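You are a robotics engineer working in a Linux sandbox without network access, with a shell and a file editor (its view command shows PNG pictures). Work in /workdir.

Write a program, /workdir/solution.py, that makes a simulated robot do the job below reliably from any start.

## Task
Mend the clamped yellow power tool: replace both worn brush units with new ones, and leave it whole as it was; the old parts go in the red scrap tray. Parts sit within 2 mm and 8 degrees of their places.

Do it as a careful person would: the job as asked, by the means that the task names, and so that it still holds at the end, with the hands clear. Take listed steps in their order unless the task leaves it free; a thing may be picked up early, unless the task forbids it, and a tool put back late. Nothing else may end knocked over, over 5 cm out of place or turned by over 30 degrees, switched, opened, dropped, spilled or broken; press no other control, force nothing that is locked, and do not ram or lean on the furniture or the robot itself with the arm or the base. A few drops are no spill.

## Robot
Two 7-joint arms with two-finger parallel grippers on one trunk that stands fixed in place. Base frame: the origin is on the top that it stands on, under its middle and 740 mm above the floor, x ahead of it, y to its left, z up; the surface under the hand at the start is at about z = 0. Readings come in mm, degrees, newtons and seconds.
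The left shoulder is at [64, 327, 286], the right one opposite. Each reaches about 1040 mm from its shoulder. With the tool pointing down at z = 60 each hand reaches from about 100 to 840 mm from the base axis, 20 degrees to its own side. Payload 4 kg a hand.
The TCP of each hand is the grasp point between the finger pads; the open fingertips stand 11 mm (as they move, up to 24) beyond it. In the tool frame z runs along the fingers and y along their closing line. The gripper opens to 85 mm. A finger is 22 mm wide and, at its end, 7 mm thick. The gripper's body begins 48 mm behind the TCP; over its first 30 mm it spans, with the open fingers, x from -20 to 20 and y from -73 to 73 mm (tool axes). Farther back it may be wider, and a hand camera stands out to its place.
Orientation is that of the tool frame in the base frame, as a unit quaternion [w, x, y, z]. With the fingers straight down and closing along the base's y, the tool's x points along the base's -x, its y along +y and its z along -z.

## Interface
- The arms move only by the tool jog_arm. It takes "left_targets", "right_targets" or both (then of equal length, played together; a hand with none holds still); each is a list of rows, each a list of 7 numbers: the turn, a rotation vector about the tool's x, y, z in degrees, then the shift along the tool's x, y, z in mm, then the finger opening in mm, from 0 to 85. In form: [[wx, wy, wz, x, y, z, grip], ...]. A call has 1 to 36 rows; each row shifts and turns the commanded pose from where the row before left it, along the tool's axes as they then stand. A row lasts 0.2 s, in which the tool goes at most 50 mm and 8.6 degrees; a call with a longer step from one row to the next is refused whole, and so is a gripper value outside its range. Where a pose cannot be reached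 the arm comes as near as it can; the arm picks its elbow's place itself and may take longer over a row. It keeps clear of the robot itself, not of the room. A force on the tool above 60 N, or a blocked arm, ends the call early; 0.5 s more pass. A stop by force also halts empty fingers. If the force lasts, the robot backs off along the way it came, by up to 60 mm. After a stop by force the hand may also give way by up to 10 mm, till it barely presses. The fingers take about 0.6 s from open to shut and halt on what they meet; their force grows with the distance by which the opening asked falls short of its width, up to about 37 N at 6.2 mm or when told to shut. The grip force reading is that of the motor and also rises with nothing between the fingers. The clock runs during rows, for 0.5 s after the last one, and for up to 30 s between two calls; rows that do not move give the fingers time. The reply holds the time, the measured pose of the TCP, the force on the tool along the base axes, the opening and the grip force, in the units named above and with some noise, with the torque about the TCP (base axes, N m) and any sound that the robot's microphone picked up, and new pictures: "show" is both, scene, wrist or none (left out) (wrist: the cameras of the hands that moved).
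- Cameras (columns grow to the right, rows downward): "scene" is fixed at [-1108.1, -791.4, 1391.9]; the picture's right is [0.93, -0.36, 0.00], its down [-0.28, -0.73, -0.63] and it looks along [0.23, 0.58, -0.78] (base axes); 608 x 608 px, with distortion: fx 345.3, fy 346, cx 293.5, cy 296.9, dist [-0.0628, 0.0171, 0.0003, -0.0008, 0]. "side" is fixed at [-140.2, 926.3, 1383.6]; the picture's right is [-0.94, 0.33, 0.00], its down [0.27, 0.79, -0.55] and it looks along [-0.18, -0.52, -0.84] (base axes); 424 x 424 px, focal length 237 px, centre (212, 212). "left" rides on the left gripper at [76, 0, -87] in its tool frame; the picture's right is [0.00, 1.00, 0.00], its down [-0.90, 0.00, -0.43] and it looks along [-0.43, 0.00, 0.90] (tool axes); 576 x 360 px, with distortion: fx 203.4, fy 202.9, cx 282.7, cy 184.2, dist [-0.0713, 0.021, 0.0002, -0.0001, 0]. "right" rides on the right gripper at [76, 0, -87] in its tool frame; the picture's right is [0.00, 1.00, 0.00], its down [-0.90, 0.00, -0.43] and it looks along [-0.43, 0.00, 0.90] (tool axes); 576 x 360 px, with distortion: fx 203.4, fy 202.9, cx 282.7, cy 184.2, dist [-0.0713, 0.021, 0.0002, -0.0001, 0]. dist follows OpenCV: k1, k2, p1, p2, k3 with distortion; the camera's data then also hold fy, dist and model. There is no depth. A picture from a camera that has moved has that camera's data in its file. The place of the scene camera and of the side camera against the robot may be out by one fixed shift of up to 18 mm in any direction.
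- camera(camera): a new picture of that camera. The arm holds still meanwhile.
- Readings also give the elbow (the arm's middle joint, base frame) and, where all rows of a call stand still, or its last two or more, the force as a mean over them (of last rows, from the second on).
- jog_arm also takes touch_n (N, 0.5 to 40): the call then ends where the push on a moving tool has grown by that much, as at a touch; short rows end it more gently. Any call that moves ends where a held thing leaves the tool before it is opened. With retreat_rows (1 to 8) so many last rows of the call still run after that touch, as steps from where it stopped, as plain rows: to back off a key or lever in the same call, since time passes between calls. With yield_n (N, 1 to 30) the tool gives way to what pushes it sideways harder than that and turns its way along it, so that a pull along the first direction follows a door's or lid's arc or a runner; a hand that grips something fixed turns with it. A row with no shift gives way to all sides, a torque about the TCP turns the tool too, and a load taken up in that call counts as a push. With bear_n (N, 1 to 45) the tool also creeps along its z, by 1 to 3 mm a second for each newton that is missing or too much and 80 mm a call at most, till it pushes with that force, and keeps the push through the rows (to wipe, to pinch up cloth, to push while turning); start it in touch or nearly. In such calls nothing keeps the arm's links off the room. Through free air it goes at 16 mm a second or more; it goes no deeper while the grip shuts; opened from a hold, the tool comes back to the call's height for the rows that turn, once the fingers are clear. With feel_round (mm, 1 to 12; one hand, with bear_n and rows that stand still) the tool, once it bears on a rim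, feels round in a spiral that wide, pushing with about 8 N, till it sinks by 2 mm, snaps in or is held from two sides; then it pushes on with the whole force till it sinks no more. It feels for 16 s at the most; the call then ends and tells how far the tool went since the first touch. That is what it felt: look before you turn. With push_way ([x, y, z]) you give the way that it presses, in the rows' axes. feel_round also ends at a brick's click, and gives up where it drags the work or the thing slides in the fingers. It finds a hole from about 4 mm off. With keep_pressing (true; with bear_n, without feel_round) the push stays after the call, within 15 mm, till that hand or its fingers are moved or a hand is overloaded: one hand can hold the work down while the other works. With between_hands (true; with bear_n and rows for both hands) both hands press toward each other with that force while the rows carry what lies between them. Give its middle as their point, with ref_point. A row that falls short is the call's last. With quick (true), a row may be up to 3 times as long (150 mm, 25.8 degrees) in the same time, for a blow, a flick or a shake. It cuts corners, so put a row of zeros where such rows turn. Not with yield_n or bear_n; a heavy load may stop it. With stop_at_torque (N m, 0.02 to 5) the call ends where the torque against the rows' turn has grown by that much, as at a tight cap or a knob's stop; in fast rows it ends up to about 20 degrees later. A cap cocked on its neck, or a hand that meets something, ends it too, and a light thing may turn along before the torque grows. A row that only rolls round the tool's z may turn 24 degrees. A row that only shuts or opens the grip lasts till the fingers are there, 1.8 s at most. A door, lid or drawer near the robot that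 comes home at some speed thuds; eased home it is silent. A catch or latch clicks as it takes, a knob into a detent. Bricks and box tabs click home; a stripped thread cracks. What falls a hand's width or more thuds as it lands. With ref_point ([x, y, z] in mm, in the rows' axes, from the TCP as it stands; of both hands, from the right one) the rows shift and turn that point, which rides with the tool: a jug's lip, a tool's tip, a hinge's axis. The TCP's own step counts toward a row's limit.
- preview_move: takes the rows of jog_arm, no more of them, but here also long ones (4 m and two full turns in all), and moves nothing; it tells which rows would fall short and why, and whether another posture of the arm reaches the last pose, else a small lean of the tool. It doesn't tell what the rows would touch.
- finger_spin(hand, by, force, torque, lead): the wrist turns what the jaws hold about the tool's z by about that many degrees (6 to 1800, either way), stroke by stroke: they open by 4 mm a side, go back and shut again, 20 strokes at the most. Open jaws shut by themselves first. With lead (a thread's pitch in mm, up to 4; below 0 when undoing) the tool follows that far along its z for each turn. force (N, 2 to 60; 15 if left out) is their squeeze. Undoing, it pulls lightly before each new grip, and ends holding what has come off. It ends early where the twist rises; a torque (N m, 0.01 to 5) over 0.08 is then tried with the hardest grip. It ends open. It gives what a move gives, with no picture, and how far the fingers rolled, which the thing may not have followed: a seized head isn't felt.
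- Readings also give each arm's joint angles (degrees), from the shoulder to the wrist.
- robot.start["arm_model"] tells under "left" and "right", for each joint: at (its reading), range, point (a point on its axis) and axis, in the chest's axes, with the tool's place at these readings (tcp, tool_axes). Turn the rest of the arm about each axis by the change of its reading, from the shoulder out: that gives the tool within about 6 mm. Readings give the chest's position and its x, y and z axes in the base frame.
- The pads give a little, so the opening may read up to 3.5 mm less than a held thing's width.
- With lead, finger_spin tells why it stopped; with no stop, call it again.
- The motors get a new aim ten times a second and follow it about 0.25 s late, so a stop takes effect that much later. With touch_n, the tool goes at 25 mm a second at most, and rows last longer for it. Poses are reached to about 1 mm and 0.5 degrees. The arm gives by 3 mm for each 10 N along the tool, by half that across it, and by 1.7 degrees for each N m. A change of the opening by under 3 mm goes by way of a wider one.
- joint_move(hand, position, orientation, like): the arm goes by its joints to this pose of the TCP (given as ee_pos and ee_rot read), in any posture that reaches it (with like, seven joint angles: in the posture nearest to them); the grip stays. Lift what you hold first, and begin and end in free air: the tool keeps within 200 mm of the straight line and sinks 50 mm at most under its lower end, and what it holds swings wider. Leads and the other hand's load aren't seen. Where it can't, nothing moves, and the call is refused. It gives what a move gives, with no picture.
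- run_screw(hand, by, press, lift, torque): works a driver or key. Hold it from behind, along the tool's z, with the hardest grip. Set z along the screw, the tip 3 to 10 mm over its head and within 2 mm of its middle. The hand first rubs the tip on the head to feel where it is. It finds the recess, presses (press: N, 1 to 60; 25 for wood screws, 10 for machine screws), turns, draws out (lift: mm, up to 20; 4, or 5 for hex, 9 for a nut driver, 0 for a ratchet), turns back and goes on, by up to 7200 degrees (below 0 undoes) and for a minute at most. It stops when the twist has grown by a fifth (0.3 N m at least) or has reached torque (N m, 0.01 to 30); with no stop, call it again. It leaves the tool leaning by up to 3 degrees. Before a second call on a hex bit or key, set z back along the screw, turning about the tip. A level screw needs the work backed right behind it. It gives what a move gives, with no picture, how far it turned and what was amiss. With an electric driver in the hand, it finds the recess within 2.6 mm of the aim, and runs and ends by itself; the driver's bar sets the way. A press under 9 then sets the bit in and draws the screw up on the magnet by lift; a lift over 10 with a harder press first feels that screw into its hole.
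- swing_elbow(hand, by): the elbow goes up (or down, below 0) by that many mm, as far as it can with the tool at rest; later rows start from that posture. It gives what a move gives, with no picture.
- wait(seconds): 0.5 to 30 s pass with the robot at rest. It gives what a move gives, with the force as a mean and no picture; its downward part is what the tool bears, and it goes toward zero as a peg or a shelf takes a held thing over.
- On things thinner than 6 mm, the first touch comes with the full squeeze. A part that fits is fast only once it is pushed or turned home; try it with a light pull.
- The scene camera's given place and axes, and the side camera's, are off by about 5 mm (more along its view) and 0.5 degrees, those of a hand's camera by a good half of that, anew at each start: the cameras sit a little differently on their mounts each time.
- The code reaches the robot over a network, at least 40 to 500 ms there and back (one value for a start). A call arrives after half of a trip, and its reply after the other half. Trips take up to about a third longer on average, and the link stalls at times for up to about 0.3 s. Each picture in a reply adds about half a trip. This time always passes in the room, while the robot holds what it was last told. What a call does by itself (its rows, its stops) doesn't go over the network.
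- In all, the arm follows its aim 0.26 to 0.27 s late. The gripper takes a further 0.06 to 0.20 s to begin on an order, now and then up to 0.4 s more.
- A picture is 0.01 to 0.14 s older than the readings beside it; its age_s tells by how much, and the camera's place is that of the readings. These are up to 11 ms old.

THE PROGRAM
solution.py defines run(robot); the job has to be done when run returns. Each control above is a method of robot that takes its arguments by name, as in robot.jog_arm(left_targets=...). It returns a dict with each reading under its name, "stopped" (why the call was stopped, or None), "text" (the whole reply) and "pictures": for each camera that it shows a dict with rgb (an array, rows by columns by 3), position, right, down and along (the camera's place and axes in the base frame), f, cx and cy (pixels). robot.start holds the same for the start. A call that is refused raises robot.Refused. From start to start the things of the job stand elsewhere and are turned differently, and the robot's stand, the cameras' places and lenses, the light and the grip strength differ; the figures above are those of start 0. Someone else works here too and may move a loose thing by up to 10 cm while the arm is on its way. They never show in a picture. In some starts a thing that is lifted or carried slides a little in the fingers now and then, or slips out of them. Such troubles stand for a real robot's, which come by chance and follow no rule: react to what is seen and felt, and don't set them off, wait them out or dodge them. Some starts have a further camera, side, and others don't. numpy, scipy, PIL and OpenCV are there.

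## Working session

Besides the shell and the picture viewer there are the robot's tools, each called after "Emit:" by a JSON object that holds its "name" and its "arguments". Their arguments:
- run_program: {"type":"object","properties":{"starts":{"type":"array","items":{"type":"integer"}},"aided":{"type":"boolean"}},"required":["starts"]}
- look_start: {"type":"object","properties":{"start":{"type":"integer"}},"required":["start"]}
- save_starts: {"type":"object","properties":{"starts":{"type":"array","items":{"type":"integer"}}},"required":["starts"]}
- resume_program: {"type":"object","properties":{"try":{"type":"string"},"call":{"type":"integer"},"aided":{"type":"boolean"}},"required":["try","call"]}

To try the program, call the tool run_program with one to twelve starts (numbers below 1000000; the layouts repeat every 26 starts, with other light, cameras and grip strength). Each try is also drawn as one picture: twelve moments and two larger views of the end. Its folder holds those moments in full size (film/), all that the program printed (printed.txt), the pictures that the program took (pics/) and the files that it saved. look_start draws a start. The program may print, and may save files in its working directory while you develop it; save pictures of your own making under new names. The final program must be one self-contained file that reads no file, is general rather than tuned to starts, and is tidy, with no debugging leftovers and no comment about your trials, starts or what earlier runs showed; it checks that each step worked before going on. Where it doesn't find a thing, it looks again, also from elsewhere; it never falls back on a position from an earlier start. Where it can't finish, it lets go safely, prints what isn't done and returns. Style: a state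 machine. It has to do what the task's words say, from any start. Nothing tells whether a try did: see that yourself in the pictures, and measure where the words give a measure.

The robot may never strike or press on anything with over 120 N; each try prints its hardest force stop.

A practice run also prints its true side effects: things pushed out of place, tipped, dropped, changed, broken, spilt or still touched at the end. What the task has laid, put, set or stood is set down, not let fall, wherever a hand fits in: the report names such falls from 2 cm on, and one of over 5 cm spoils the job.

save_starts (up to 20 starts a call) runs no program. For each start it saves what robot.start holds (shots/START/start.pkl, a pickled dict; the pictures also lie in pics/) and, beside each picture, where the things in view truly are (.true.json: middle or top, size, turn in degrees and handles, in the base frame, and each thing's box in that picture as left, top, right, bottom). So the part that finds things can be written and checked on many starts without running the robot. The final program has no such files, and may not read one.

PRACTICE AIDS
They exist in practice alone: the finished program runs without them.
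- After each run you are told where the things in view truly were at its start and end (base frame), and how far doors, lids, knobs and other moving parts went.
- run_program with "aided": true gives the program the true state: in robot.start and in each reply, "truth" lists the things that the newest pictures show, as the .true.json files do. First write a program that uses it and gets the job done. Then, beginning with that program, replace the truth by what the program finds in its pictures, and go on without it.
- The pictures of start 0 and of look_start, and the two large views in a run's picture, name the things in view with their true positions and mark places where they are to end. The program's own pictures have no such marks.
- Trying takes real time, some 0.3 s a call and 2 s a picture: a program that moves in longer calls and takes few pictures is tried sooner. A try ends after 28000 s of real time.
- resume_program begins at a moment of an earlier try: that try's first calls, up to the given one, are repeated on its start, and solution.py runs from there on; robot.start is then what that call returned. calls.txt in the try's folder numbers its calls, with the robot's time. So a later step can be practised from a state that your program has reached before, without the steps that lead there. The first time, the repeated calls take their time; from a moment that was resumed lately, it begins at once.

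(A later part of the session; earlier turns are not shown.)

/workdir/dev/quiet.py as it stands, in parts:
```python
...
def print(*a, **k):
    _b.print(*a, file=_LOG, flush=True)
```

Emit:
{"name": "run_program", "arguments": {"starts": [710003,721114,732225,743336,754447,765558,776669,787780,798891,810002,821113,832224]}}

```text
start 710003: the program ran to its end; ended at 376 s after 226 calls; force stops 0; side effects: none; picture: runs/055_start710003/film.png
truly, at the start (base frame, mm): tail cover middle [151.0, 5.0, 68.0], turned -90.0 degrees; scrap tray top [31.0, -210.0, 4.0], turned -93.0 degrees; grinder leaflet middle [447.0, 124.0, 133.0], turned -90.0 degrees; loose mains plug middle [427.0, -160.0, 12.0], turned -90.0 degrees; black mains lead middle [377.0, -194.0, 8.0]; stator middle [208.0, 645.0, 33.0], turned -90.0 degrees; motor leaflet middle [435.0, 830.0, 133.0], turned -90.0 degrees
truly, at the end (base frame, mm): tail cover middle [151.0, 5.0, 68.0], turned -90.0 degrees; worn brush unit middle [52.0, -217.0, 17.0], turned -93.0 degrees; worn brush unit middle [20.0, -220.0, 17.0], turned 81.0 degrees; scrap tray top [31.0, -210.0, 4.0], turned -93.0 degrees; grinder leaflet middle [447.0, 124.0, 133.0], turned -90.0 degrees; black mains lead middle [377.0, -194.0, 8.0]; loose mains plug middle [427.0, -160.0, 12.0], turned -90.0 degrees; stator middle [208.0, 645.0, 33.0], turned -90.0 degrees; spares tray middle [13.0, 209.0, 4.0], turned -104.0 degrees; motor leaflet middle [435.0, 830.0, 133.0], turned -90.0 degrees; red scrap tray middle [31.0, -210.0, 11.0], turned -93.0 degrees
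Done: both brush units are new, the worn ones are in the scrap tray and the cover is shut.

start 721114: the program ran to its end; ended at 389 s after 223 calls; force stops 0; side effects: none; picture: runs/055_start721114/film.png
truly, at the start (base frame, mm): tail cover middle [151.0, 5.0, 68.0], turned -90.0 degrees; scrap tray top [31.0, -210.0, 4.0], turned -93.0 degrees; grinder leaflet middle [425.0, 165.0, 133.0], turned -102.0 degrees; loose mains plug middle [427.0, -160.0, 12.0], turned -90.0 degrees; black mains lead middle [377.0, -194.0, 8.0]
truly, at the end (base frame, mm): tail cover middle [151.0, 5.0, 68.0], turned -90.0 degrees; worn brush unit middle [54.0, -212.0, 17.0], turned -93.0 degrees; worn brush unit middle [23.0, -218.0, 17.0], turned 90.0 degrees; scrap tray top [31.0, -210.0, 4.0], turned -93.0 degrees; grinder leaflet middle [425.0, 165.0, 133.0], turned -102.0 degrees; spares tray middle [10.0, 127.0, 4.0], turned -75.0 degrees; black mains lead middle [377.0, -194.0, 8.0]; loose mains plug middle [427.0, -160.0, 12.0], turned -90.0 degrees; red scrap tray middle [31.0, -210.0, 11.0], turned -93.0 degrees
Done: both brush units are new, the worn ones are in the scrap tray and the cover is shut.

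start 732225: the program ran to its end; ended at 387 s after 228 calls; force stops 0; side effects: none; picture: runs/055_start732225/film.png
truly, at the start (base frame, mm): tail cover middle [151.0, 5.0, 68.0], turned -90.0 degrees; scrap tray top [31.0, -210.0, 4.0], turned -93.0 degrees; grinder leaflet middle [406.0, 200.0, 133.0], turned -102.0 degrees; loose mains plug middle [427.0, -160.0, 12.0], turned -90.0 degrees; black mains lead middle [377.0, -194.0, 8.0]
truly, at the end (base frame, mm): tail cover middle [151.0, 5.0, 68.0], turned -90.0 degrees; worn brush unit middle [52.0, -217.0, 17.0], turned -92.0 degrees; worn brush unit middle [20.0, -213.0, 17.0], turned 86.0 degrees; scrap tray top [31.0, -210.0, 4.0], turned -93.0 degrees; grinder leaflet middle [406.0, 200.0, 133.0], turned -102.0 degrees; spares tray middle [17.0, 137.0, 4.0], turned -94.0 degrees; black mains lead middle [377.0, -194.0, 8.0]; loose mains plug middle [427.0, -160.0, 12.0], turned -90.0 degrees; red scrap tray middle [31.0, -210.0, 11.0], turned -93.0 degrees
fetch_unit: the new brush unit is not where it was seen
Done: both brush units are new, the worn ones are in the scrap tray and the cover is shut.

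start 743336: the program ran to its end; ended at 378 s after 220 calls; force stops 0; side effects: none; picture: runs/055_start743336/film.png
truly, at the start (base frame, mm): tail cover middle [151.0, 5.0, 68.0], turned -90.0 degrees; scrap tray top [31.0, -210.0, 4.0], turned -93.0 degrees; grinder leaflet middle [426.0, 178.0, 133.0], turned -97.0 degrees; loose mains plug middle [427.0, -160.0, 12.0], turned -90.0 degrees; black mains lead middle [377.0, -194.0, 8.0]; stator middle [208.0, 645.0, 33.0], turned -90.0 degrees
truly, at the end (base frame, mm): tail cover middle [151.0, 5.0, 68.0], turned -90.0 degrees; worn brush unit middle [51.0, -217.0, 17.0], turned -92.0 degrees; worn brush unit middle [19.0, -219.0, 17.0], turned 82.0 degrees; scrap tray top [31.0, -210.0, 4.0], turned -93.0 degrees; grinder leaflet middle [426.0, 178.0, 133.0], turned -97.0 degrees; black mains lead middle [377.0, -194.0, 8.0]; loose mains plug middle [427.0, -160.0, 12.0], turned -90.0 degrees; spares tray middle [-1.0, 176.0, 4.0], turned -88.0 degrees; stator middle [208.0, 645.0, 33.0], turned -90.0 degrees; red scrap tray middle [31.0, -210.0, 11.0], turned -93.0 degrees
Done: both brush units are new, the worn ones are in the scrap tray and the cover is shut.

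start 754447: the program ran to its end; ended at 406 s after 226 calls; force stops 0; side effects: none; picture: runs/055_start754447/film.png
truly, at the start (base frame, mm): tail cover middle [151.0, 5.0, 68.0], turned -90.0 degrees; scrap tray top [31.0, -210.0, 4.0], turned -93.0 degrees; grinder leaflet middle [398.0, 238.0, 133.0], turned -96.0 degrees; loose mains plug middle [427.0, -160.0, 12.0], turned -90.0 degrees; black mains lead middle [377.0, -194.0, 8.0]; stator middle [208.0, 645.0, 33.0], turned -90.0 degrees
truly, at the end (base frame, mm): tail cover middle [151.0, 5.0, 68.0], turned -90.0 degrees; worn brush unit middle [51.0, -218.0, 17.0], turned -92.0 degrees; worn brush unit middle [18.0, -219.0, 17.0], turned 77.0 degrees; scrap tray top [31.0, -210.0, 4.0], turned -93.0 degrees; grinder leaflet middle [398.0, 238.0, 133.0], turned -96.0 degrees; black mains lead middle [377.0, -194.0, 8.0]; loose mains plug middle [427.0, -160.0, 12.0], turned -90.0 degrees; spares tray middle [8.0, 199.0, 4.0], turned -79.0 degrees; stator middle [208.0, 645.0, 33.0], turned -90.0 degrees; red scrap tray middle [31.0, -210.0, 11.0], turned -93.0 degrees
Done: both brush units are new, the worn ones are in the scrap tray and the cover is shut.

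start 765558: the program ran to its end; ended at 379 s after 220 calls; force stops 0; side effects: none; picture: runs/055_start765558/film.png
truly, at the start (base frame, mm): tail cover middle [151.0, 5.0, 68.0], turned -90.0 degrees; scrap tray top [31.0, -210.0, 4.0], turned -93.0 degrees; grinder leaflet middle [468.0, 214.0, 133.0], turned -95.0 degrees; motor leaflet middle [435.0, 830.0, 133.0], turned -90.0 degrees; stator middle [208.0, 645.0, 33.0], turned -90.0 degrees; loose mains plug middle [427.0, -160.0, 12.0], turned -90.0 degrees; black mains lead middle [377.0, -194.0, 8.0]; fan cowl middle [96.0, 525.0, 21.0], turned -90.0 degrees
truly, at the end (base frame, mm): tail cover middle [151.0, 5.0, 68.0], turned -90.0 degrees; worn brush unit middle [52.0, -215.0, 17.0], turned -93.0 degrees; worn brush unit middle [22.0, -216.0, 17.0], turned 86.0 degrees; scrap tray top [31.0, -210.0, 4.0], turned -93.0 degrees; motor leaflet middle [435.0, 830.0, 133.0], turned -90.0 degrees; stator middle [208.0, 645.0, 33.0], turned -90.0 degrees; grinder leaflet middle [468.0, 214.0, 133.0], turned -95.0 degrees; black mains lead middle [377.0, -194.0, 8.0]; loose mains plug middle [427.0, -160.0, 12.0], turned -90.0 degrees; spares tray middle [12.0, 197.0, 4.0], turned -115.0 degrees; fan cowl middle [96.0, 525.0, 21.0], turned -90.0 degrees; red scrap tray middle [31.0, -210.0, 11.0], turned -93.0 degrees
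Done: both brush units are new, the worn ones are in the scrap tray and the cover is shut.

start 776669: the program ran to its end; ended at 393 s after 223 calls; force stops 0; side effects: none; picture: runs/055_start776669/film.png
truly, at the start (base frame, mm): tail cover middle [151.0, 5.0, 68.0], turned -90.0 degrees; scrap tray top [31.0, -210.0, 4.0], turned -93.0 degrees; grinder leaflet middle [387.0, 235.0, 133.0], turned -76.0 degrees; loose mains plug middle [427.0, -160.0, 12.0], turned -90.0 degrees; black mains lead middle [377.0, -194.0, 8.0]
truly, at the end (base frame, mm): tail cover middle [151.0, 5.0, 68.0], turned -90.0 degrees; worn brush unit middle [52.0, -217.0, 17.0], turned -93.0 degrees; worn brush unit middle [20.0, -217.0, 17.0], turned 89.0 degrees; scrap tray top [31.0, -210.0, 4.0], turned -93.0 degrees; grinder leaflet middle [387.0, 235.0, 133.0], turned -76.0 degrees; black mains lead middle [377.0, -194.0, 8.0]; loose mains plug middle [427.0, -160.0, 12.0], turned -90.0 degrees; spares tray middle [13.0, 166.0, 4.0], turned -74.0 degrees; red scrap tray middle [31.0, -210.0, 11.0], turned -93.0 degrees
Done: both brush units are new, the worn ones are in the scrap tray and the cover is shut.

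start 787780: the program ran to its end; ended at 363 s after 221 calls; force stops 0; side effects: none; picture: runs/055_start787780/film.png
truly, at the start (base frame, mm): tail cover middle [151.0, 5.0, 68.0], turned -90.0 degrees; scrap tray top [31.0, -210.0, 4.0], turned -93.0 degrees; grinder leaflet middle [367.0, 96.0, 133.0], turned -90.0 degrees; loose mains plug middle [427.0, -160.0, 12.0], turned -90.0 degrees; black mains lead middle [377.0, -194.0, 8.0]
truly, at the end (base frame, mm): tail cover middle [151.0, 5.0, 68.0], turned -90.0 degrees; worn brush unit middle [51.0, -216.0, 17.0], turned -93.0 degrees; worn brush unit middle [19.0, -218.0, 17.0], turned 86.0 degrees; scrap tray top [31.0, -210.0, 4.0], turned -93.0 degrees; grinder leaflet middle [367.0, 96.0, 133.0], turned -90.0 degrees; spares tray middle [21.0, 137.0, 4.0], turned -66.0 degrees; black mains lead middle [377.0, -194.0, 8.0]; loose mains plug middle [427.0, -160.0, 12.0], turned -90.0 degrees; red scrap tray middle [31.0, -210.0, 11.0], turned -93.0 degrees
Done: both brush units are new, the worn ones are in the scrap tray and the cover is shut.

start 798891: the program ran to its end; ended at 409 s after 222 calls; force stops 0; side effects: none; picture: runs/055_start798891/film.png
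truly, at the start (base frame, mm): tail cover middle [151.0, 5.0, 68.0], turned -90.0 degrees; scrap tray top [31.0, -210.0, 4.0], turned -93.0 degrees; grinder leaflet middle [346.0, 200.0, 133.0], turned -77.0 degrees; loose mains plug middle [427.0, -160.0, 12.0], turned -90.0 degrees; black mains lead middle [377.0, -194.0, 8.0]
truly, at the end (base frame, mm): tail cover middle [151.0, 5.0, 68.0], turned -90.0 degrees; worn brush unit middle [59.0, -217.0, 17.0], turned -80.0 degrees; worn brush unit middle [34.0, -216.0, 11.0], turned 93.0 degrees; scrap tray top [31.0, -210.0, 4.0], turned -93.0 degrees; grinder leaflet middle [346.0, 200.0, 133.0], turned -77.0 degrees; spares tray middle [4.0, 127.0, 4.0], turned -77.0 degrees; black mains lead middle [377.0, -194.0, 8.0]; loose mains plug middle [427.0, -160.0, 12.0], turned -90.0 degrees; red scrap tray middle [31.0, -210.0, 11.0], turned -93.0 degrees
Done: both brush units are new, the worn ones are in the scrap tray and the cover is shut.

start 810002: the program ran to its end; ended at 416 s after 226 calls; force stops 0; side effects: none; picture: runs/055_start810002/film.png
truly, at the start (base frame, mm): tail cover middle [151.0, 5.0, 68.0], turned -90.0 degrees; scrap tray top [31.0, -210.0, 4.0], turned -93.0 degrees; grinder leaflet middle [400.0, 255.0, 133.0], turned -94.0 degrees; loose mains plug middle [427.0, -160.0, 12.0], turned -90.0 degrees; black mains lead middle [377.0, -194.0, 8.0]
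truly, at the end (base frame, mm): tail cover middle [151.0, 5.0, 68.0], turned -90.0 degrees; worn brush unit middle [51.0, -220.0, 17.0], turned -93.0 degrees; worn brush unit middle [22.0, -216.0, 17.0], turned 89.0 degrees; scrap tray top [31.0, -210.0, 4.0], turned -93.0 degrees; grinder leaflet middle [400.0, 255.0, 133.0], turned -94.0 degrees; black mains lead middle [377.0, -194.0, 8.0]; loose mains plug middle [427.0, -160.0, 12.0], turned -90.0 degrees; spares tray middle [8.0, 163.0, 4.0], turned -115.0 degrees; red scrap tray middle [31.0, -210.0, 11.0], turned -93.0 degrees
Done: both brush units are new, the worn ones are in the scrap tray and the cover is shut.

start 821113: the program ran to its end; ended at 389 s after 221 calls; force stops 0; side effects: none; picture: runs/055_start821113/film.png
truly, at the start (base frame, mm): tail cover middle [151.0, 5.0, 68.0], turned -90.0 degrees; scrap tray top [31.0, -210.0, 4.0], turned -93.0 degrees; grinder leaflet middle [401.0, 116.0, 133.0], turned -71.0 degrees; loose mains plug middle [427.0, -160.0, 12.0], turned -90.0 degrees; black mains lead middle [377.0, -194.0, 8.0]
truly, at the end (base frame, mm): tail cover middle [151.0, 5.0, 68.0], turned -90.0 degrees; worn brush unit middle [53.0, -212.0, 17.0], turned -93.0 degrees; worn brush unit middle [19.0, -213.0, 17.0], turned 89.0 degrees; scrap tray top [31.0, -210.0, 4.0], turned -93.0 degrees; grinder leaflet middle [401.0, 116.0, 133.0], turned -71.0 degrees; spares tray middle [6.0, 142.0, 4.0], turned -96.0 degrees; black mains lead middle [377.0, -194.0, 8.0]; loose mains plug middle [427.0, -160.0, 12.0], turned -90.0 degrees; red scrap tray middle [31.0, -210.0, 11.0], turned -93.0 degrees
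Done: both brush units are new, the worn ones are in the scrap tray and the cover is shut.

start 832224: the program ran to its end; ended at 370 s after 220 calls; force stops 0; side effects: none; picture: runs/055_start832224/film.png
truly, at the start (base frame, mm): tail cover middle [151.0, 5.0, 68.0], turned -90.0 degrees; scrap tray top [31.0, -210.0, 4.0], turned -93.0 degrees; grinder leaflet middle [492.0, 189.0, 133.0], turned -92.0 degrees; loose mains plug middle [427.0, -160.0, 12.0], turned -90.0 degrees; black mains lead middle [377.0, -194.0, 8.0]
truly, at the end (base frame, mm): tail cover middle [151.0, 5.0, 68.0], turned -90.0 degrees; worn brush unit middle [50.0, -214.0, 17.0], turned -92.0 degrees; worn brush unit middle [17.0, -214.0, 17.0], turned 89.0 degrees; scrap tray top [31.0, -210.0, 4.0], turned -93.0 degrees; grinder leaflet middle [492.0, 189.0, 133.0], turned -92.0 degrees; black mains lead middle [377.0, -194.0, 8.0]; loose mains plug middle [427.0, -160.0, 12.0], turned -90.0 degrees; spares tray middle [17.0, 166.0, 4.0], turned -97.0 degrees; red scrap tray middle [31.0, -210.0, 11.0], turned -93.0 degrees
Done: both brush units are new, the worn ones are in the scrap tray and the cover is shut.
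```

```bash
cd /workdir; cat dev/endcheck.py; python3 dev/endcheck.py 'runs/055_start*' tmp/x.png
```

```text
import sys, glob, json, numpy as np, cv2
def sheet(dirs, out):
    rows=[]
    for d in dirs:
        js=sorted(glob.glob(d+'/pics/*_right.json'))
        cams=[json.load(open(j)) for j in js]
        def P(c): 
            return np.array(c.get('position') or c.get('pos'))
        last=P(cams[-1])
        same=[j for j,c in zip(js,cams) if np.linalg.norm(P(c)-last)<5]
        tiles=[]
        for j in (same[0],same[-2],same[-1]):
            im=cv2.imread(j.replace('.json','.png'))
            t=cv2.resize(im[75:215,213:353],(210,210),interpolation=cv2.INTER_CUBIC)
            tiles.append(t)
        r=np.hstack(tiles); cv2.putText(r,d.split('start')[-1],(3,14),0,0.5,(255,255,255),2); cv2.putText(r,d.split('start')[-1],(3,14),0,0.5,(0,0,0),1)
        rows.append(r)
    if len(rows)%2: rows.append(rows[0]*0)
    cv2.imwrite(out,np.vstack([np.hstack(rows[i:i+2]) for i in range(0,len(rows),2)]))
sheet(sorted(glob.glob(sys.argv[1])),sys.argv[2])
```

View /workdir/tmp/x.png

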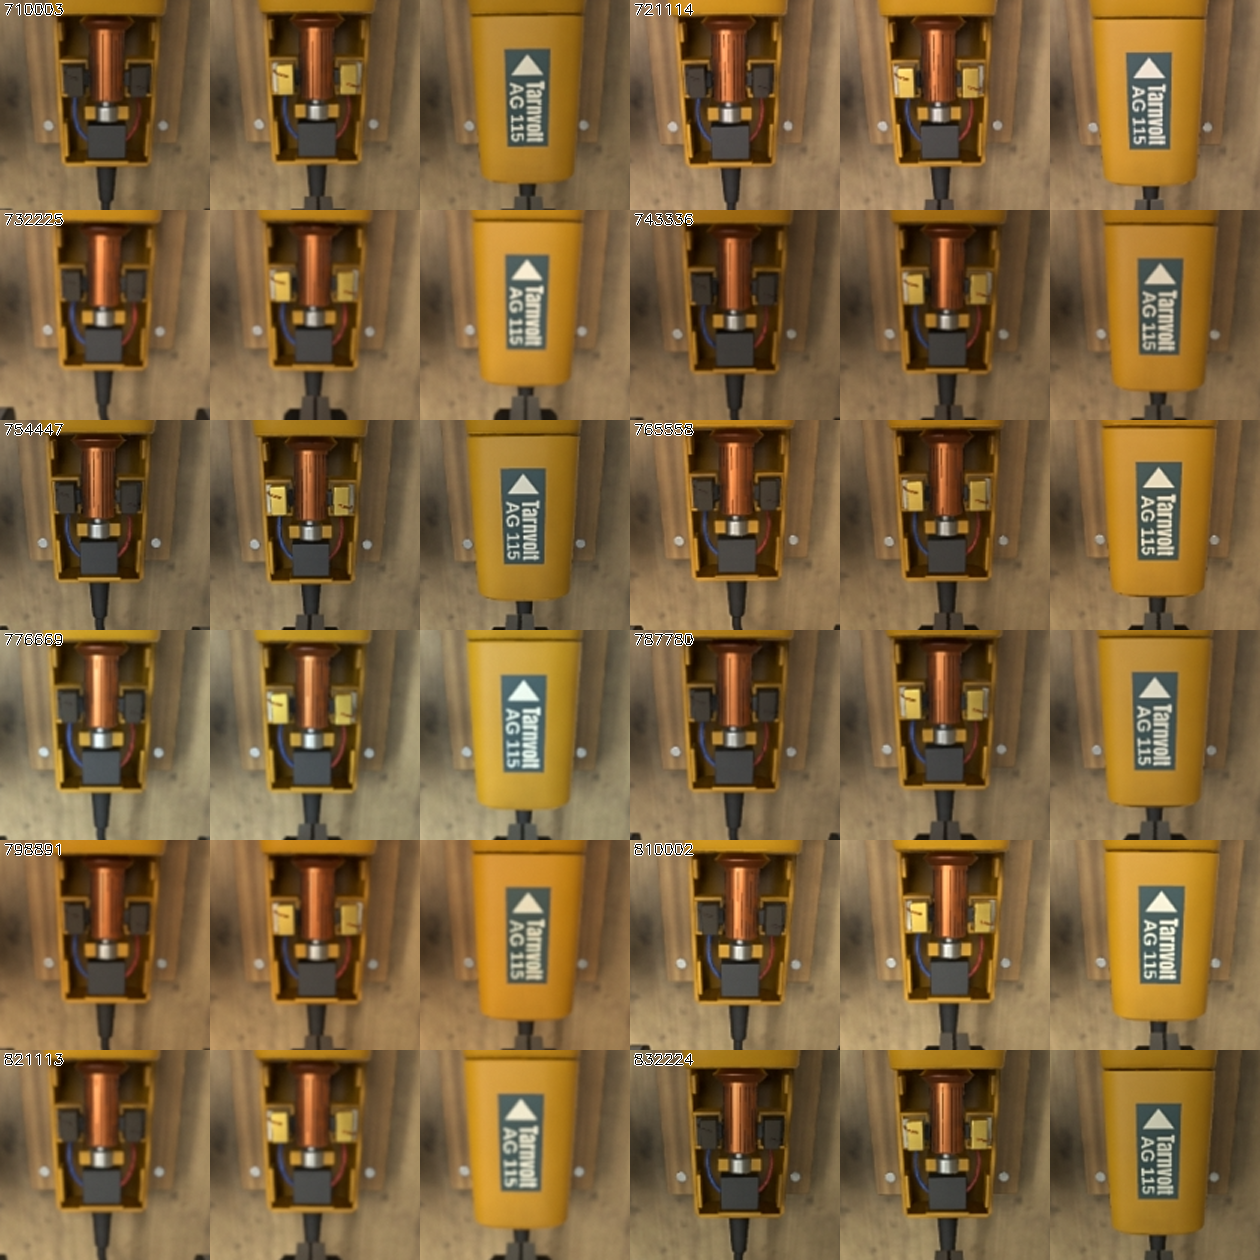

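```bash
cd /workdir; cat dev/sheet.py; ls runs/055_start798891/pics | grep png | tr '\n' ' '; echo; ls runs/055_start732225/pics | grep png | tr '\n' ' '; python3 dev/sheet.py runs/055_start798891 11 17 tmp/a.png; python3 dev/sheet.py runs/055_start732225 17 29 tmp/b.png; sed -n 60,110p runs/055_start798891/calls.txt | cut -c1-160
```

```text
import sys, glob, cv2, numpy as np
d,lo,hi,out=sys.argv[1],int(sys.argv[2]),int(sys.argv[3]),sys.argv[4]
t=[]
for f in sorted(glob.glob(d+'/pics/*_right.png')):
    n=int(f.split('/')[-1].split('_')[0])
    if lo<=n<=hi:
        im=cv2.resize(cv2.imread(f),(480,300),interpolation=cv2.INTER_AREA); cv2.putText(im,str(n),(5,20),0,0.7,(255,255,255),2); t.append(im)
while len(t)%3: t.append(t[0]*0)
cv2.imwrite(out,np.vstack([np.hstack(t[i:i+3]) for i in range(0,len(t),3)]))
000_left.png 000_right.png 000_scene.png 000_side.png 005_right.png 008_right.png 014_right.png 018_right.png 023_right.png 028_right.png 033_right.png 038_right.png 041_right.png 051_right.png 068_right.png 084_right.png 096_right.png 101_right.png 116_right.png 128_right.png 132_right.png 138_right.png 144_right.png 147_right.png 156_right.png 173_right.png 177_right.png 183_right.png 186_right.png 197_right.png 215_right.png 219_right.png 226_right.png 229_right.png 238_right.png 254_right.png 
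000_left.png 000_right.png 000_scene.png 000_side.png 004_right.png 008_right.png 013_right.png 017_right.png 022_right.png 027_right.png 032_right.png 037_right.png 040_right.png 050_right.png 067_right.png 083_right.png 095_right.png 100_right.png 115_right.png 127_right.png 131_right.png 137_right.png 142_right.png 145_right.png 154_right.png 171_right.png 176_right.png 181_right.png 186_right.png 190_right.png 194_right.png 202_right.png 219_right.png 223_right.png 231_right.png 234_right.png 243_right.png 260_right.png 60 123.0 s jog_arm
61 124.2 s jog_arm
62 126.2 s jog_arm
63 126.4 s preview_move
64 128.4 s jog_arm
65 131.6 s jog_arm
66 134.5 s jog_arm
67 134.8 s camera
68 135.2 s preview_move
69 137.0 s jog_arm
70 139.3 s jog_arm
71 141.9 s jog_arm
72 143.7 s jog_arm
73 145.6 s jog_arm
74 145.9 s preview_move
75 147.7 s jog_arm
76 149.2 s jog_arm
77 149.5 s camera
78 149.9 s preview_move
79 151.8 s jog_arm
80 155.8 s jog_arm
81 156.1 s camera
82 156.5 s preview_move
83 157.8 s jog_arm
84 161.8 s jog_arm
85 164.6 s jog_arm
86 166.5 s jog_arm
87 168.1 s jog_arm
88 169.3 s jog_arm
89 171.2 s jog_arm
90 171.5 s preview_move
91 173.5 s jog_arm
92 176.4 s jog_arm
93 179.4 s jog_arm
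94 179.6 s camera
95 180.1 s preview_move
96 182.0 s jog_arm
97 184.4 s jog_arm
98 187.0 s jog_arm
99 188.6 s jog_arm
100 190.6 s jog_arm
101 190.8 s preview_move
102 192.6 s jog_arm
103 194.6 s jog_arm
104 194.8 s camera
105 195.2 s preview_move
106 197.2 s jog_arm
107 201.2 s jog_arm
108 201.5 s camera
109 201.8 s preview_move
110 202.8 s jog_arm
```

```bash
cd /workdir; python3 dev/sheet.py runs/055_start798891 84 130 tmp/a.png; python3 dev/sheet.py runs/055_start732225 170 203 tmp/b.png; python3 - <<'E'
import cv2, numpy as np
a=cv2.imread('/workdir/tmp/a.png'); b=cv2.imread('/workdir/tmp/b.png')
cv2.imwrite('/workdir/tmp/c.png',np.vstack([a,b]))
E
```

```text
(no output)
```

View /workdir/tmp/c.png

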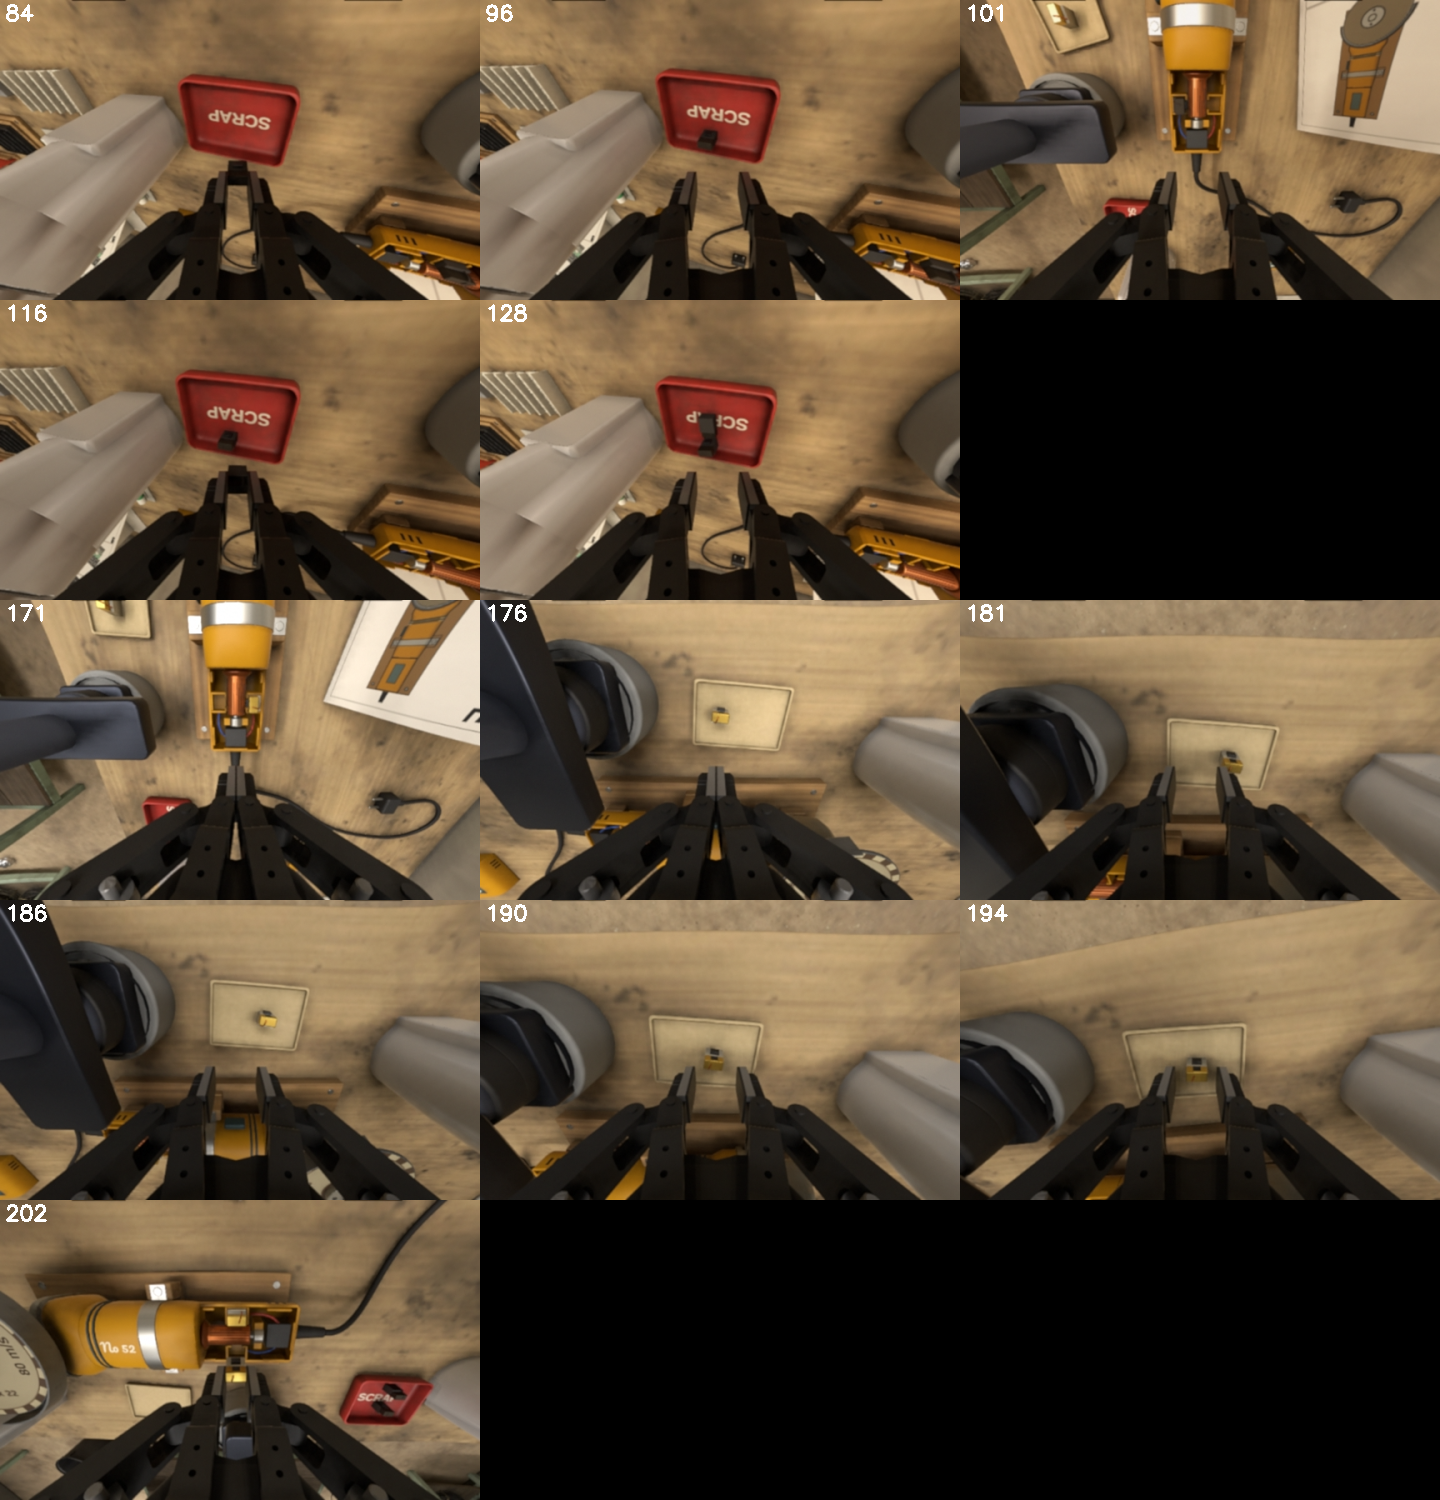

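```bash
cd /workdir; python3 - <<'E'
s=[710003, 721114, 732225, 743336, 754447, 765558, 776669, 787780, 798891, 810002, 821113, 832224]
done={x%26 for x in s}; print(sorted(done))
rest=[k for k in range(26) if k not in done]
out=[]
for i,k in enumerate(rest):
    b=840000+i*9973
    out.append(b+(k-b)%26)
print(out,[x%26 for x in out])
E
```

```text
[4, 5, 6, 7, 13, 14, 15, 16, 21, 22, 23, 24]
[840008, 849993, 859952, 869937, 879900, 889885, 899844, 909829, 919788, 929777, 939736, 949721, 959680, 969669] [0, 1, 2, 3, 8, 9, 10, 11, 12, 17, 18, 19, 20, 25]
```

Emit:
{"name": "run_program", "arguments": {"starts": [840008,849993,859952,869937,879900,889885,899844,909829,919788,929777,939736,949721]}}

```text
start 840008: the program ran to its end; ended at 478 s after 226 calls; force stops 0; side effects: none; picture: runs/056_start840008/film.png
truly, at the start (base frame, mm): tail cover middle [151.0, 5.0, 68.0], turned -90.0 degrees; scrap tray top [31.0, -210.0, 4.0], turned -93.0 degrees; grinder leaflet middle [421.0, 223.0, 133.0], turned -103.0 degrees; loose mains plug middle [427.0, -160.0, 12.0], turned -90.0 degrees; black mains lead middle [377.0, -194.0, 8.0]
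truly, at the end (base frame, mm): tail cover middle [151.0, 5.0, 68.0], turned -90.0 degrees; worn brush unit middle [52.0, -213.0, 17.0], turned -93.0 degrees; worn brush unit middle [19.0, -215.0, 17.0], turned 88.0 degrees; scrap tray top [31.0, -210.0, 4.0], turned -93.0 degrees; grinder leaflet middle [421.0, 223.0, 133.0], turned -103.0 degrees; spares tray middle [29.0, 147.0, 4.0], turned -76.0 degrees; black mains lead middle [377.0, -194.0, 8.0]; loose mains plug middle [427.0, -160.0, 12.0], turned -90.0 degrees; red scrap tray middle [31.0, -210.0, 11.0], turned -93.0 degrees
Done: both brush units are new, the worn ones are in the scrap tray and the cover is shut.

start 849993: the program ran to its end; ended at 377 s after 224 calls; force stops 0; side effects: none; picture: runs/056_start849993/film.png
truly, at the start (base frame, mm): tail cover middle [151.0, 5.0, 68.0], turned -90.0 degrees; scrap tray top [31.0, -210.0, 4.0], turned -93.0 degrees; grinder leaflet middle [439.0, 181.0, 133.0], turned -102.0 degrees; loose mains plug middle [427.0, -160.0, 12.0], turned -90.0 degrees; black mains lead middle [377.0, -194.0, 8.0]; stator middle [208.0, 645.0, 33.0], turned -90.0 degrees
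truly, at the end (base frame, mm): tail cover middle [151.0, 5.0, 68.0], turned -90.0 degrees; worn brush unit middle [52.0, -215.0, 17.0], turned -93.0 degrees; worn brush unit middle [21.0, -215.0, 17.0], turned 90.0 degrees; scrap tray top [31.0, -210.0, 4.0], turned -93.0 degrees; grinder leaflet middle [439.0, 181.0, 133.0], turned -102.0 degrees; black mains lead middle [377.0, -194.0, 8.0]; loose mains plug middle [427.0, -160.0, 12.0], turned -90.0 degrees; spares tray middle [22.0, 187.0, 4.0], turned -74.0 degrees; stator middle [208.0, 645.0, 33.0], turned -90.0 degrees; red scrap tray middle [31.0, -210.0, 11.0], turned -93.0 degrees
Done: both brush units are new, the worn ones are in the scrap tray and the cover is shut.

start 859952: the program ran to its end; ended at 394 s after 224 calls; force stops 0; side effects: none; picture: runs/056_start859952/film.png
truly, at the start (base frame, mm): tail cover middle [151.0, 5.0, 68.0], turned -90.0 degrees; scrap tray top [31.0, -210.0, 4.0], turned -93.0 degrees; grinder leaflet middle [343.0, 188.0, 133.0], turned -87.0 degrees; stator middle [208.0, 645.0, 33.0], turned -90.0 degrees; motor leaflet middle [435.0, 830.0, 133.0], turned -90.0 degrees; loose mains plug middle [427.0, -160.0, 12.0], turned -90.0 degrees; black mains lead middle [377.0, -194.0, 8.0]; fan cowl middle [96.0, 525.0, 21.0], turned -90.0 degrees
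truly, at the end (base frame, mm): tail cover middle [151.0, 5.0, 68.0], turned -90.0 degrees; worn brush unit middle [55.0, -217.0, 17.0], turned -92.0 degrees; worn brush unit middle [22.0, -216.0, 17.0], turned 87.0 degrees; scrap tray top [31.0, -210.0, 4.0], turned -93.0 degrees; grinder leaflet middle [343.0, 188.0, 133.0], turned -87.0 degrees; stator middle [208.0, 645.0, 33.0], turned -90.0 degrees; motor leaflet middle [435.0, 830.0, 133.0], turned -90.0 degrees; black mains lead middle [377.0, -194.0, 8.0]; loose mains plug middle [427.0, -160.0, 12.0], turned -90.0 degrees; fan cowl middle [96.0, 525.0, 21.0], turned -90.0 degrees; spares tray middle [3.0, 206.0, 4.0], turned -80.0 degrees; red scrap tray middle [31.0, -210.0, 11.0], turned -93.0 degrees
Done: both brush units are new, the worn ones are in the scrap tray and the cover is shut.

start 869937: the program ran to its end; ended at 386 s after 224 calls; force stops 0; side effects: none; picture: runs/056_start869937/film.png
truly, at the start (base frame, mm): tail cover middle [151.0, 5.0, 68.0], turned -90.0 degrees; scrap tray top [31.0, -210.0, 4.0], turned -93.0 degrees; grinder leaflet middle [472.0, 106.0, 133.0], turned -97.0 degrees; loose mains plug middle [427.0, -160.0, 12.0], turned -90.0 degrees; black mains lead middle [377.0, -194.0, 8.0]; motor leaflet middle [435.0, 830.0, 133.0], turned -90.0 degrees; stator middle [208.0, 645.0, 33.0], turned -90.0 degrees
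truly, at the end (base frame, mm): tail cover middle [151.0, 5.0, 68.0], turned -90.0 degrees; worn brush unit middle [54.0, -212.0, 17.0], turned -93.0 degrees; worn brush unit middle [20.0, -219.0, 17.0], turned 93.0 degrees; scrap tray top [31.0, -210.0, 4.0], turned -93.0 degrees; grinder leaflet middle [472.0, 106.0, 133.0], turned -97.0 degrees; black mains lead middle [377.0, -194.0, 8.0]; loose mains plug middle [427.0, -160.0, 12.0], turned -90.0 degrees; spares tray middle [23.0, 178.0, 4.0], turned -85.0 degrees; motor leaflet middle [435.0, 830.0, 133.0], turned -90.0 degrees; stator middle [208.0, 645.0, 33.0], turned -90.0 degrees; red scrap tray middle [31.0, -210.0, 11.0], turned -93.0 degrees
Done: both brush units are new, the worn ones are in the scrap tray and the cover is shut.

start 879900: the program ran to its end; ended at 369 s after 226 calls; force stops 0; side effects: none; picture: runs/056_start879900/film.png
truly, at the start (base frame, mm): tail cover middle [151.0, 5.0, 68.0], turned -90.0 degrees; scrap tray top [31.0, -210.0, 4.0], turned -93.0 degrees; grinder leaflet middle [434.0, 112.0, 133.0], turned -81.0 degrees; loose mains plug middle [427.0, -160.0, 12.0], turned -90.0 degrees; black mains lead middle [377.0, -194.0, 8.0]; stator middle [208.0, 645.0, 33.0], turned -90.0 degrees
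truly, at the end (base frame, mm): tail cover middle [151.0, 5.0, 68.0], turned -90.0 degrees; worn brush unit middle [53.0, -218.0, 17.0], turned -92.0 degrees; worn brush unit middle [23.0, -220.0, 17.0], turned 81.0 degrees; scrap tray top [31.0, -210.0, 4.0], turned -93.0 degrees; grinder leaflet middle [434.0, 112.0, 133.0], turned -81.0 degrees; black mains lead middle [377.0, -194.0, 8.0]; loose mains plug middle [427.0, -160.0, 12.0], turned -90.0 degrees; spares tray middle [12.0, 196.0, 4.0], turned -59.0 degrees; stator middle [208.0, 645.0, 33.0], turned -90.0 degrees; red scrap tray middle [31.0, -210.0, 11.0], turned -93.0 degrees
Done: both brush units are new, the worn ones are in the scrap tray and the cover is shut.

start 889885: the program ran to its end; ended at 410 s after 221 calls; force stops 0; side effects: none; picture: runs/056_start889885/film.png
truly, at the start (base frame, mm): tail cover middle [151.0, 5.0, 68.0], turned -90.0 degrees; scrap tray top [31.0, -210.0, 4.0], turned -93.0 degrees; grinder leaflet middle [452.0, 107.0, 133.0], turned -97.0 degrees; loose mains plug middle [427.0, -160.0, 12.0], turned -90.0 degrees; black mains lead middle [377.0, -194.0, 8.0]
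truly, at the end (base frame, mm): tail cover middle [151.0, 5.0, 68.0], turned -90.0 degrees; worn brush unit middle [56.0, -213.0, 17.0], turned -92.0 degrees; worn brush unit middle [18.0, -213.0, 17.0], turned 89.0 degrees; scrap tray top [31.0, -210.0, 4.0], turned -93.0 degrees; grinder leaflet middle [452.0, 107.0, 133.0], turned -97.0 degrees; black mains lead middle [377.0, -194.0, 8.0]; loose mains plug middle [427.0, -160.0, 12.0], turned -90.0 degrees; spares tray middle [9.0, 158.0, 4.0], turned -105.0 degrees; red scrap tray middle [31.0, -210.0, 11.0], turned -93.0 degrees
Done: both brush units are new, the worn ones are in the scrap tray and the cover is shut.

start 899844: the program ran to its end; ended at 535 s after 294 calls; force stops 0; side effects: none; picture: runs/056_start899844/film.png
truly, at the start (base frame, mm): tail cover middle [151.0, 5.0, 68.0], turned -90.0 degrees; scrap tray top [31.0, -210.0, 4.0], turned -93.0 degrees; grinder leaflet middle [448.0, 230.0, 133.0], turned -96.0 degrees; loose mains plug middle [427.0, -160.0, 12.0], turned -90.0 degrees; black mains lead middle [377.0, -194.0, 8.0]
truly, at the end (base frame, mm): tail cover middle [151.0, 5.0, 68.0], turned -90.0 degrees; worn brush unit middle [52.0, -217.0, 17.0], turned -92.0 degrees; worn brush unit middle [24.0, -219.0, 17.0], turned 94.0 degrees; scrap tray top [31.0, -210.0, 4.0], turned -93.0 degrees; grinder leaflet middle [448.0, 230.0, 133.0], turned -96.0 degrees; black mains lead middle [377.0, -194.0, 8.0]; loose mains plug middle [427.0, -160.0, 12.0], turned -90.0 degrees; spares tray middle [5.0, 198.0, 4.0], turned -109.0 degrees; red scrap tray middle [31.0, -210.0, 11.0], turned -93.0 degrees
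open_cover: the tail cover has left the fingers
Done: both brush units are new, the worn ones are in the scrap tray and the cover is shut.

start 909829: the program ran to its end; ended at 382 s after 227 calls; force stops 0; side effects: none; picture: runs/056_start909829/film.png
truly, at the start (base frame, mm): tail cover middle [151.0, 5.0, 68.0], turned -90.0 degrees; scrap tray top [31.0, -210.0, 4.0], turned -93.0 degrees; grinder leaflet middle [353.0, 226.0, 133.0], turned -84.0 degrees; loose mains plug middle [427.0, -160.0, 12.0], turned -90.0 degrees; black mains lead middle [377.0, -194.0, 8.0]
truly, at the end (base frame, mm): tail cover middle [151.0, 5.0, 68.0], turned -90.0 degrees; worn brush unit middle [52.0, -217.0, 17.0], turned -93.0 degrees; worn brush unit middle [21.0, -218.0, 17.0], turned 87.0 degrees; scrap tray top [31.0, -210.0, 4.0], turned -93.0 degrees; grinder leaflet middle [353.0, 226.0, 133.0], turned -84.0 degrees; black mains lead middle [377.0, -194.0, 8.0]; loose mains plug middle [427.0, -160.0, 12.0], turned -90.0 degrees; spares tray middle [25.0, 173.0, 4.0], turned -80.0 degrees; red scrap tray middle [31.0, -210.0, 11.0], turned -93.0 degrees
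Done: both brush units are new, the worn ones are in the scrap tray and the cover is shut.

start 919788: the program ran to its end; ended at 393 s after 218 calls; force stops 0; side effects: none; picture: runs/056_start919788/film.png
truly, at the start (base frame, mm): tail cover middle [151.0, 5.0, 68.0], turned -90.0 degrees; scrap tray top [31.0, -210.0, 4.0], turned -93.0 degrees; grinder leaflet middle [430.0, 238.0, 133.0], turned -107.0 degrees; loose mains plug middle [427.0, -160.0, 12.0], turned -90.0 degrees; black mains lead middle [377.0, -194.0, 8.0]
truly, at the end (base frame, mm): tail cover middle [151.0, 5.0, 68.0], turned -90.0 degrees; worn brush unit middle [52.0, -213.0, 17.0], turned -92.0 degrees; worn brush unit middle [21.0, -214.0, 17.0], turned 87.0 degrees; scrap tray top [31.0, -210.0, 4.0], turned -93.0 degrees; grinder leaflet middle [430.0, 238.0, 133.0], turned -107.0 degrees; black mains lead middle [377.0, -194.0, 8.0]; loose mains plug middle [427.0, -160.0, 12.0], turned -90.0 degrees; spares tray middle [16.0, 175.0, 4.0], turned -103.0 degrees; red scrap tray middle [31.0, -210.0, 11.0], turned -93.0 degrees
Done: both brush units are new, the worn ones are in the scrap tray and the cover is shut.

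start 929777: the program ran to its end; ended at 400 s after 224 calls; force stops 0; side effects: none; picture: runs/056_start929777/film.png
truly, at the start (base frame, mm): tail cover middle [151.0, 5.0, 68.0], turned -90.0 degrees; scrap tray top [31.0, -210.0, 4.0], turned -93.0 degrees; grinder leaflet middle [368.0, 242.0, 133.0], turned -90.0 degrees; loose mains plug middle [427.0, -160.0, 12.0], turned -90.0 degrees; black mains lead middle [377.0, -194.0, 8.0]
truly, at the end (base frame, mm): tail cover middle [151.0, 5.0, 68.0], turned -90.0 degrees; worn brush unit middle [49.0, -215.0, 17.0], turned -93.0 degrees; worn brush unit middle [18.0, -215.0, 17.0], turned 83.0 degrees; scrap tray top [31.0, -210.0, 4.0], turned -93.0 degrees; grinder leaflet middle [368.0, 242.0, 133.0], turned -90.0 degrees; black mains lead middle [377.0, -194.0, 8.0]; loose mains plug middle [427.0, -160.0, 12.0], turned -90.0 degrees; spares tray middle [26.0, 178.0, 4.0], turned -93.0 degrees; red scrap tray middle [31.0, -210.0, 11.0], turned -93.0 degrees
Done: both brush units are new, the worn ones are in the scrap tray and the cover is shut.

start 939736: the program ran to its end; ended at 443 s after 223 calls; force stops 0; side effects: none; picture: runs/056_start939736/film.png
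truly, at the start (base frame, mm): tail cover middle [151.0, 5.0, 68.0], turned -90.0 degrees; scrap tray top [31.0, -210.0, 4.0], turned -93.0 degrees; grinder leaflet middle [436.0, 204.0, 133.0], turned -83.0 degrees; loose mains plug middle [427.0, -160.0, 12.0], turned -90.0 degrees; black mains lead middle [377.0, -194.0, 8.0]; motor leaflet middle [435.0, 830.0, 133.0], turned -90.0 degrees; stator middle [208.0, 645.0, 33.0], turned -90.0 degrees
truly, at the end (base frame, mm): tail cover middle [151.0, 5.0, 68.0], turned -90.0 degrees; worn brush unit middle [49.0, -213.0, 17.0], turned -92.0 degrees; worn brush unit middle [19.0, -219.0, 17.0], turned 90.0 degrees; scrap tray top [31.0, -210.0, 4.0], turned -93.0 degrees; grinder leaflet middle [436.0, 204.0, 133.0], turned -83.0 degrees; black mains lead middle [377.0, -194.0, 8.0]; loose mains plug middle [427.0, -160.0, 12.0], turned -90.0 degrees; motor leaflet middle [435.0, 830.0, 133.0], turned -90.0 degrees; spares tray middle [12.0, 173.0, 4.0], turned -103.0 degrees; stator middle [208.0, 645.0, 33.0], turned -90.0 degrees; red scrap tray middle [31.0, -210.0, 11.0], turned -93.0 degrees
Done: both brush units are new, the worn ones are in the scrap tray and the cover is shut.

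start 949721: the program ran to its end; ended at 441 s after 250 calls; force stops 0; side effects: none; picture: runs/056_start949721/film.png
truly, at the start (base frame, mm): tail cover middle [151.0, 5.0, 68.0], turned -90.0 degrees; scrap tray top [31.0, -210.0, 4.0], turned -93.0 degrees; grinder leaflet middle [359.0, 122.0, 133.0], turned -91.0 degrees; loose mains plug middle [427.0, -160.0, 12.0], turned -90.0 degrees; black mains lead middle [377.0, -194.0, 8.0]; stator middle [208.0, 645.0, 33.0], turned -90.0 degrees
truly, at the end (base frame, mm): tail cover middle [151.0, 5.0, 68.0], turned -90.0 degrees; worn brush unit middle [53.0, -217.0, 17.0], turned -93.0 degrees; worn brush unit middle [23.0, -215.0, 17.0], turned 91.0 degrees; scrap tray top [31.0, -210.0, 4.0], turned -93.0 degrees; grinder leaflet middle [359.0, 122.0, 133.0], turned -91.0 degrees; black mains lead middle [377.0, -194.0, 8.0]; loose mains plug middle [427.0, -160.0, 12.0], turned -90.0 degrees; spares tray middle [15.0, 191.0, 4.0], turned -63.0 degrees; stator middle [208.0, 645.0, 33.0], turned -90.0 degrees; red scrap tray middle [31.0, -210.0, 11.0], turned -93.0 degrees
close_cover: the tail cover has left the fingers
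Done: both brush units are new, the worn ones are in the scrap tray and the cover is shut.
```

```bash
cd /workdir; md5sum solution.py tmp/solution_055.py; ls -d runs/056_*; python3 dev/endcheck.py 'runs/056_start*' tmp/x056.png
```

```text
13f5c96236557aad0346edcb0f12b8be  solution.py
13f5c96236557aad0346edcb0f12b8be  tmp/solution_055.py
runs/056_start840008
runs/056_start849993
runs/056_start859952
runs/056_start869937
runs/056_start879900
runs/056_start889885
runs/056_start899844
runs/056_start909829
runs/056_start919788
runs/056_start929777
runs/056_start939736
runs/056_start949721
```

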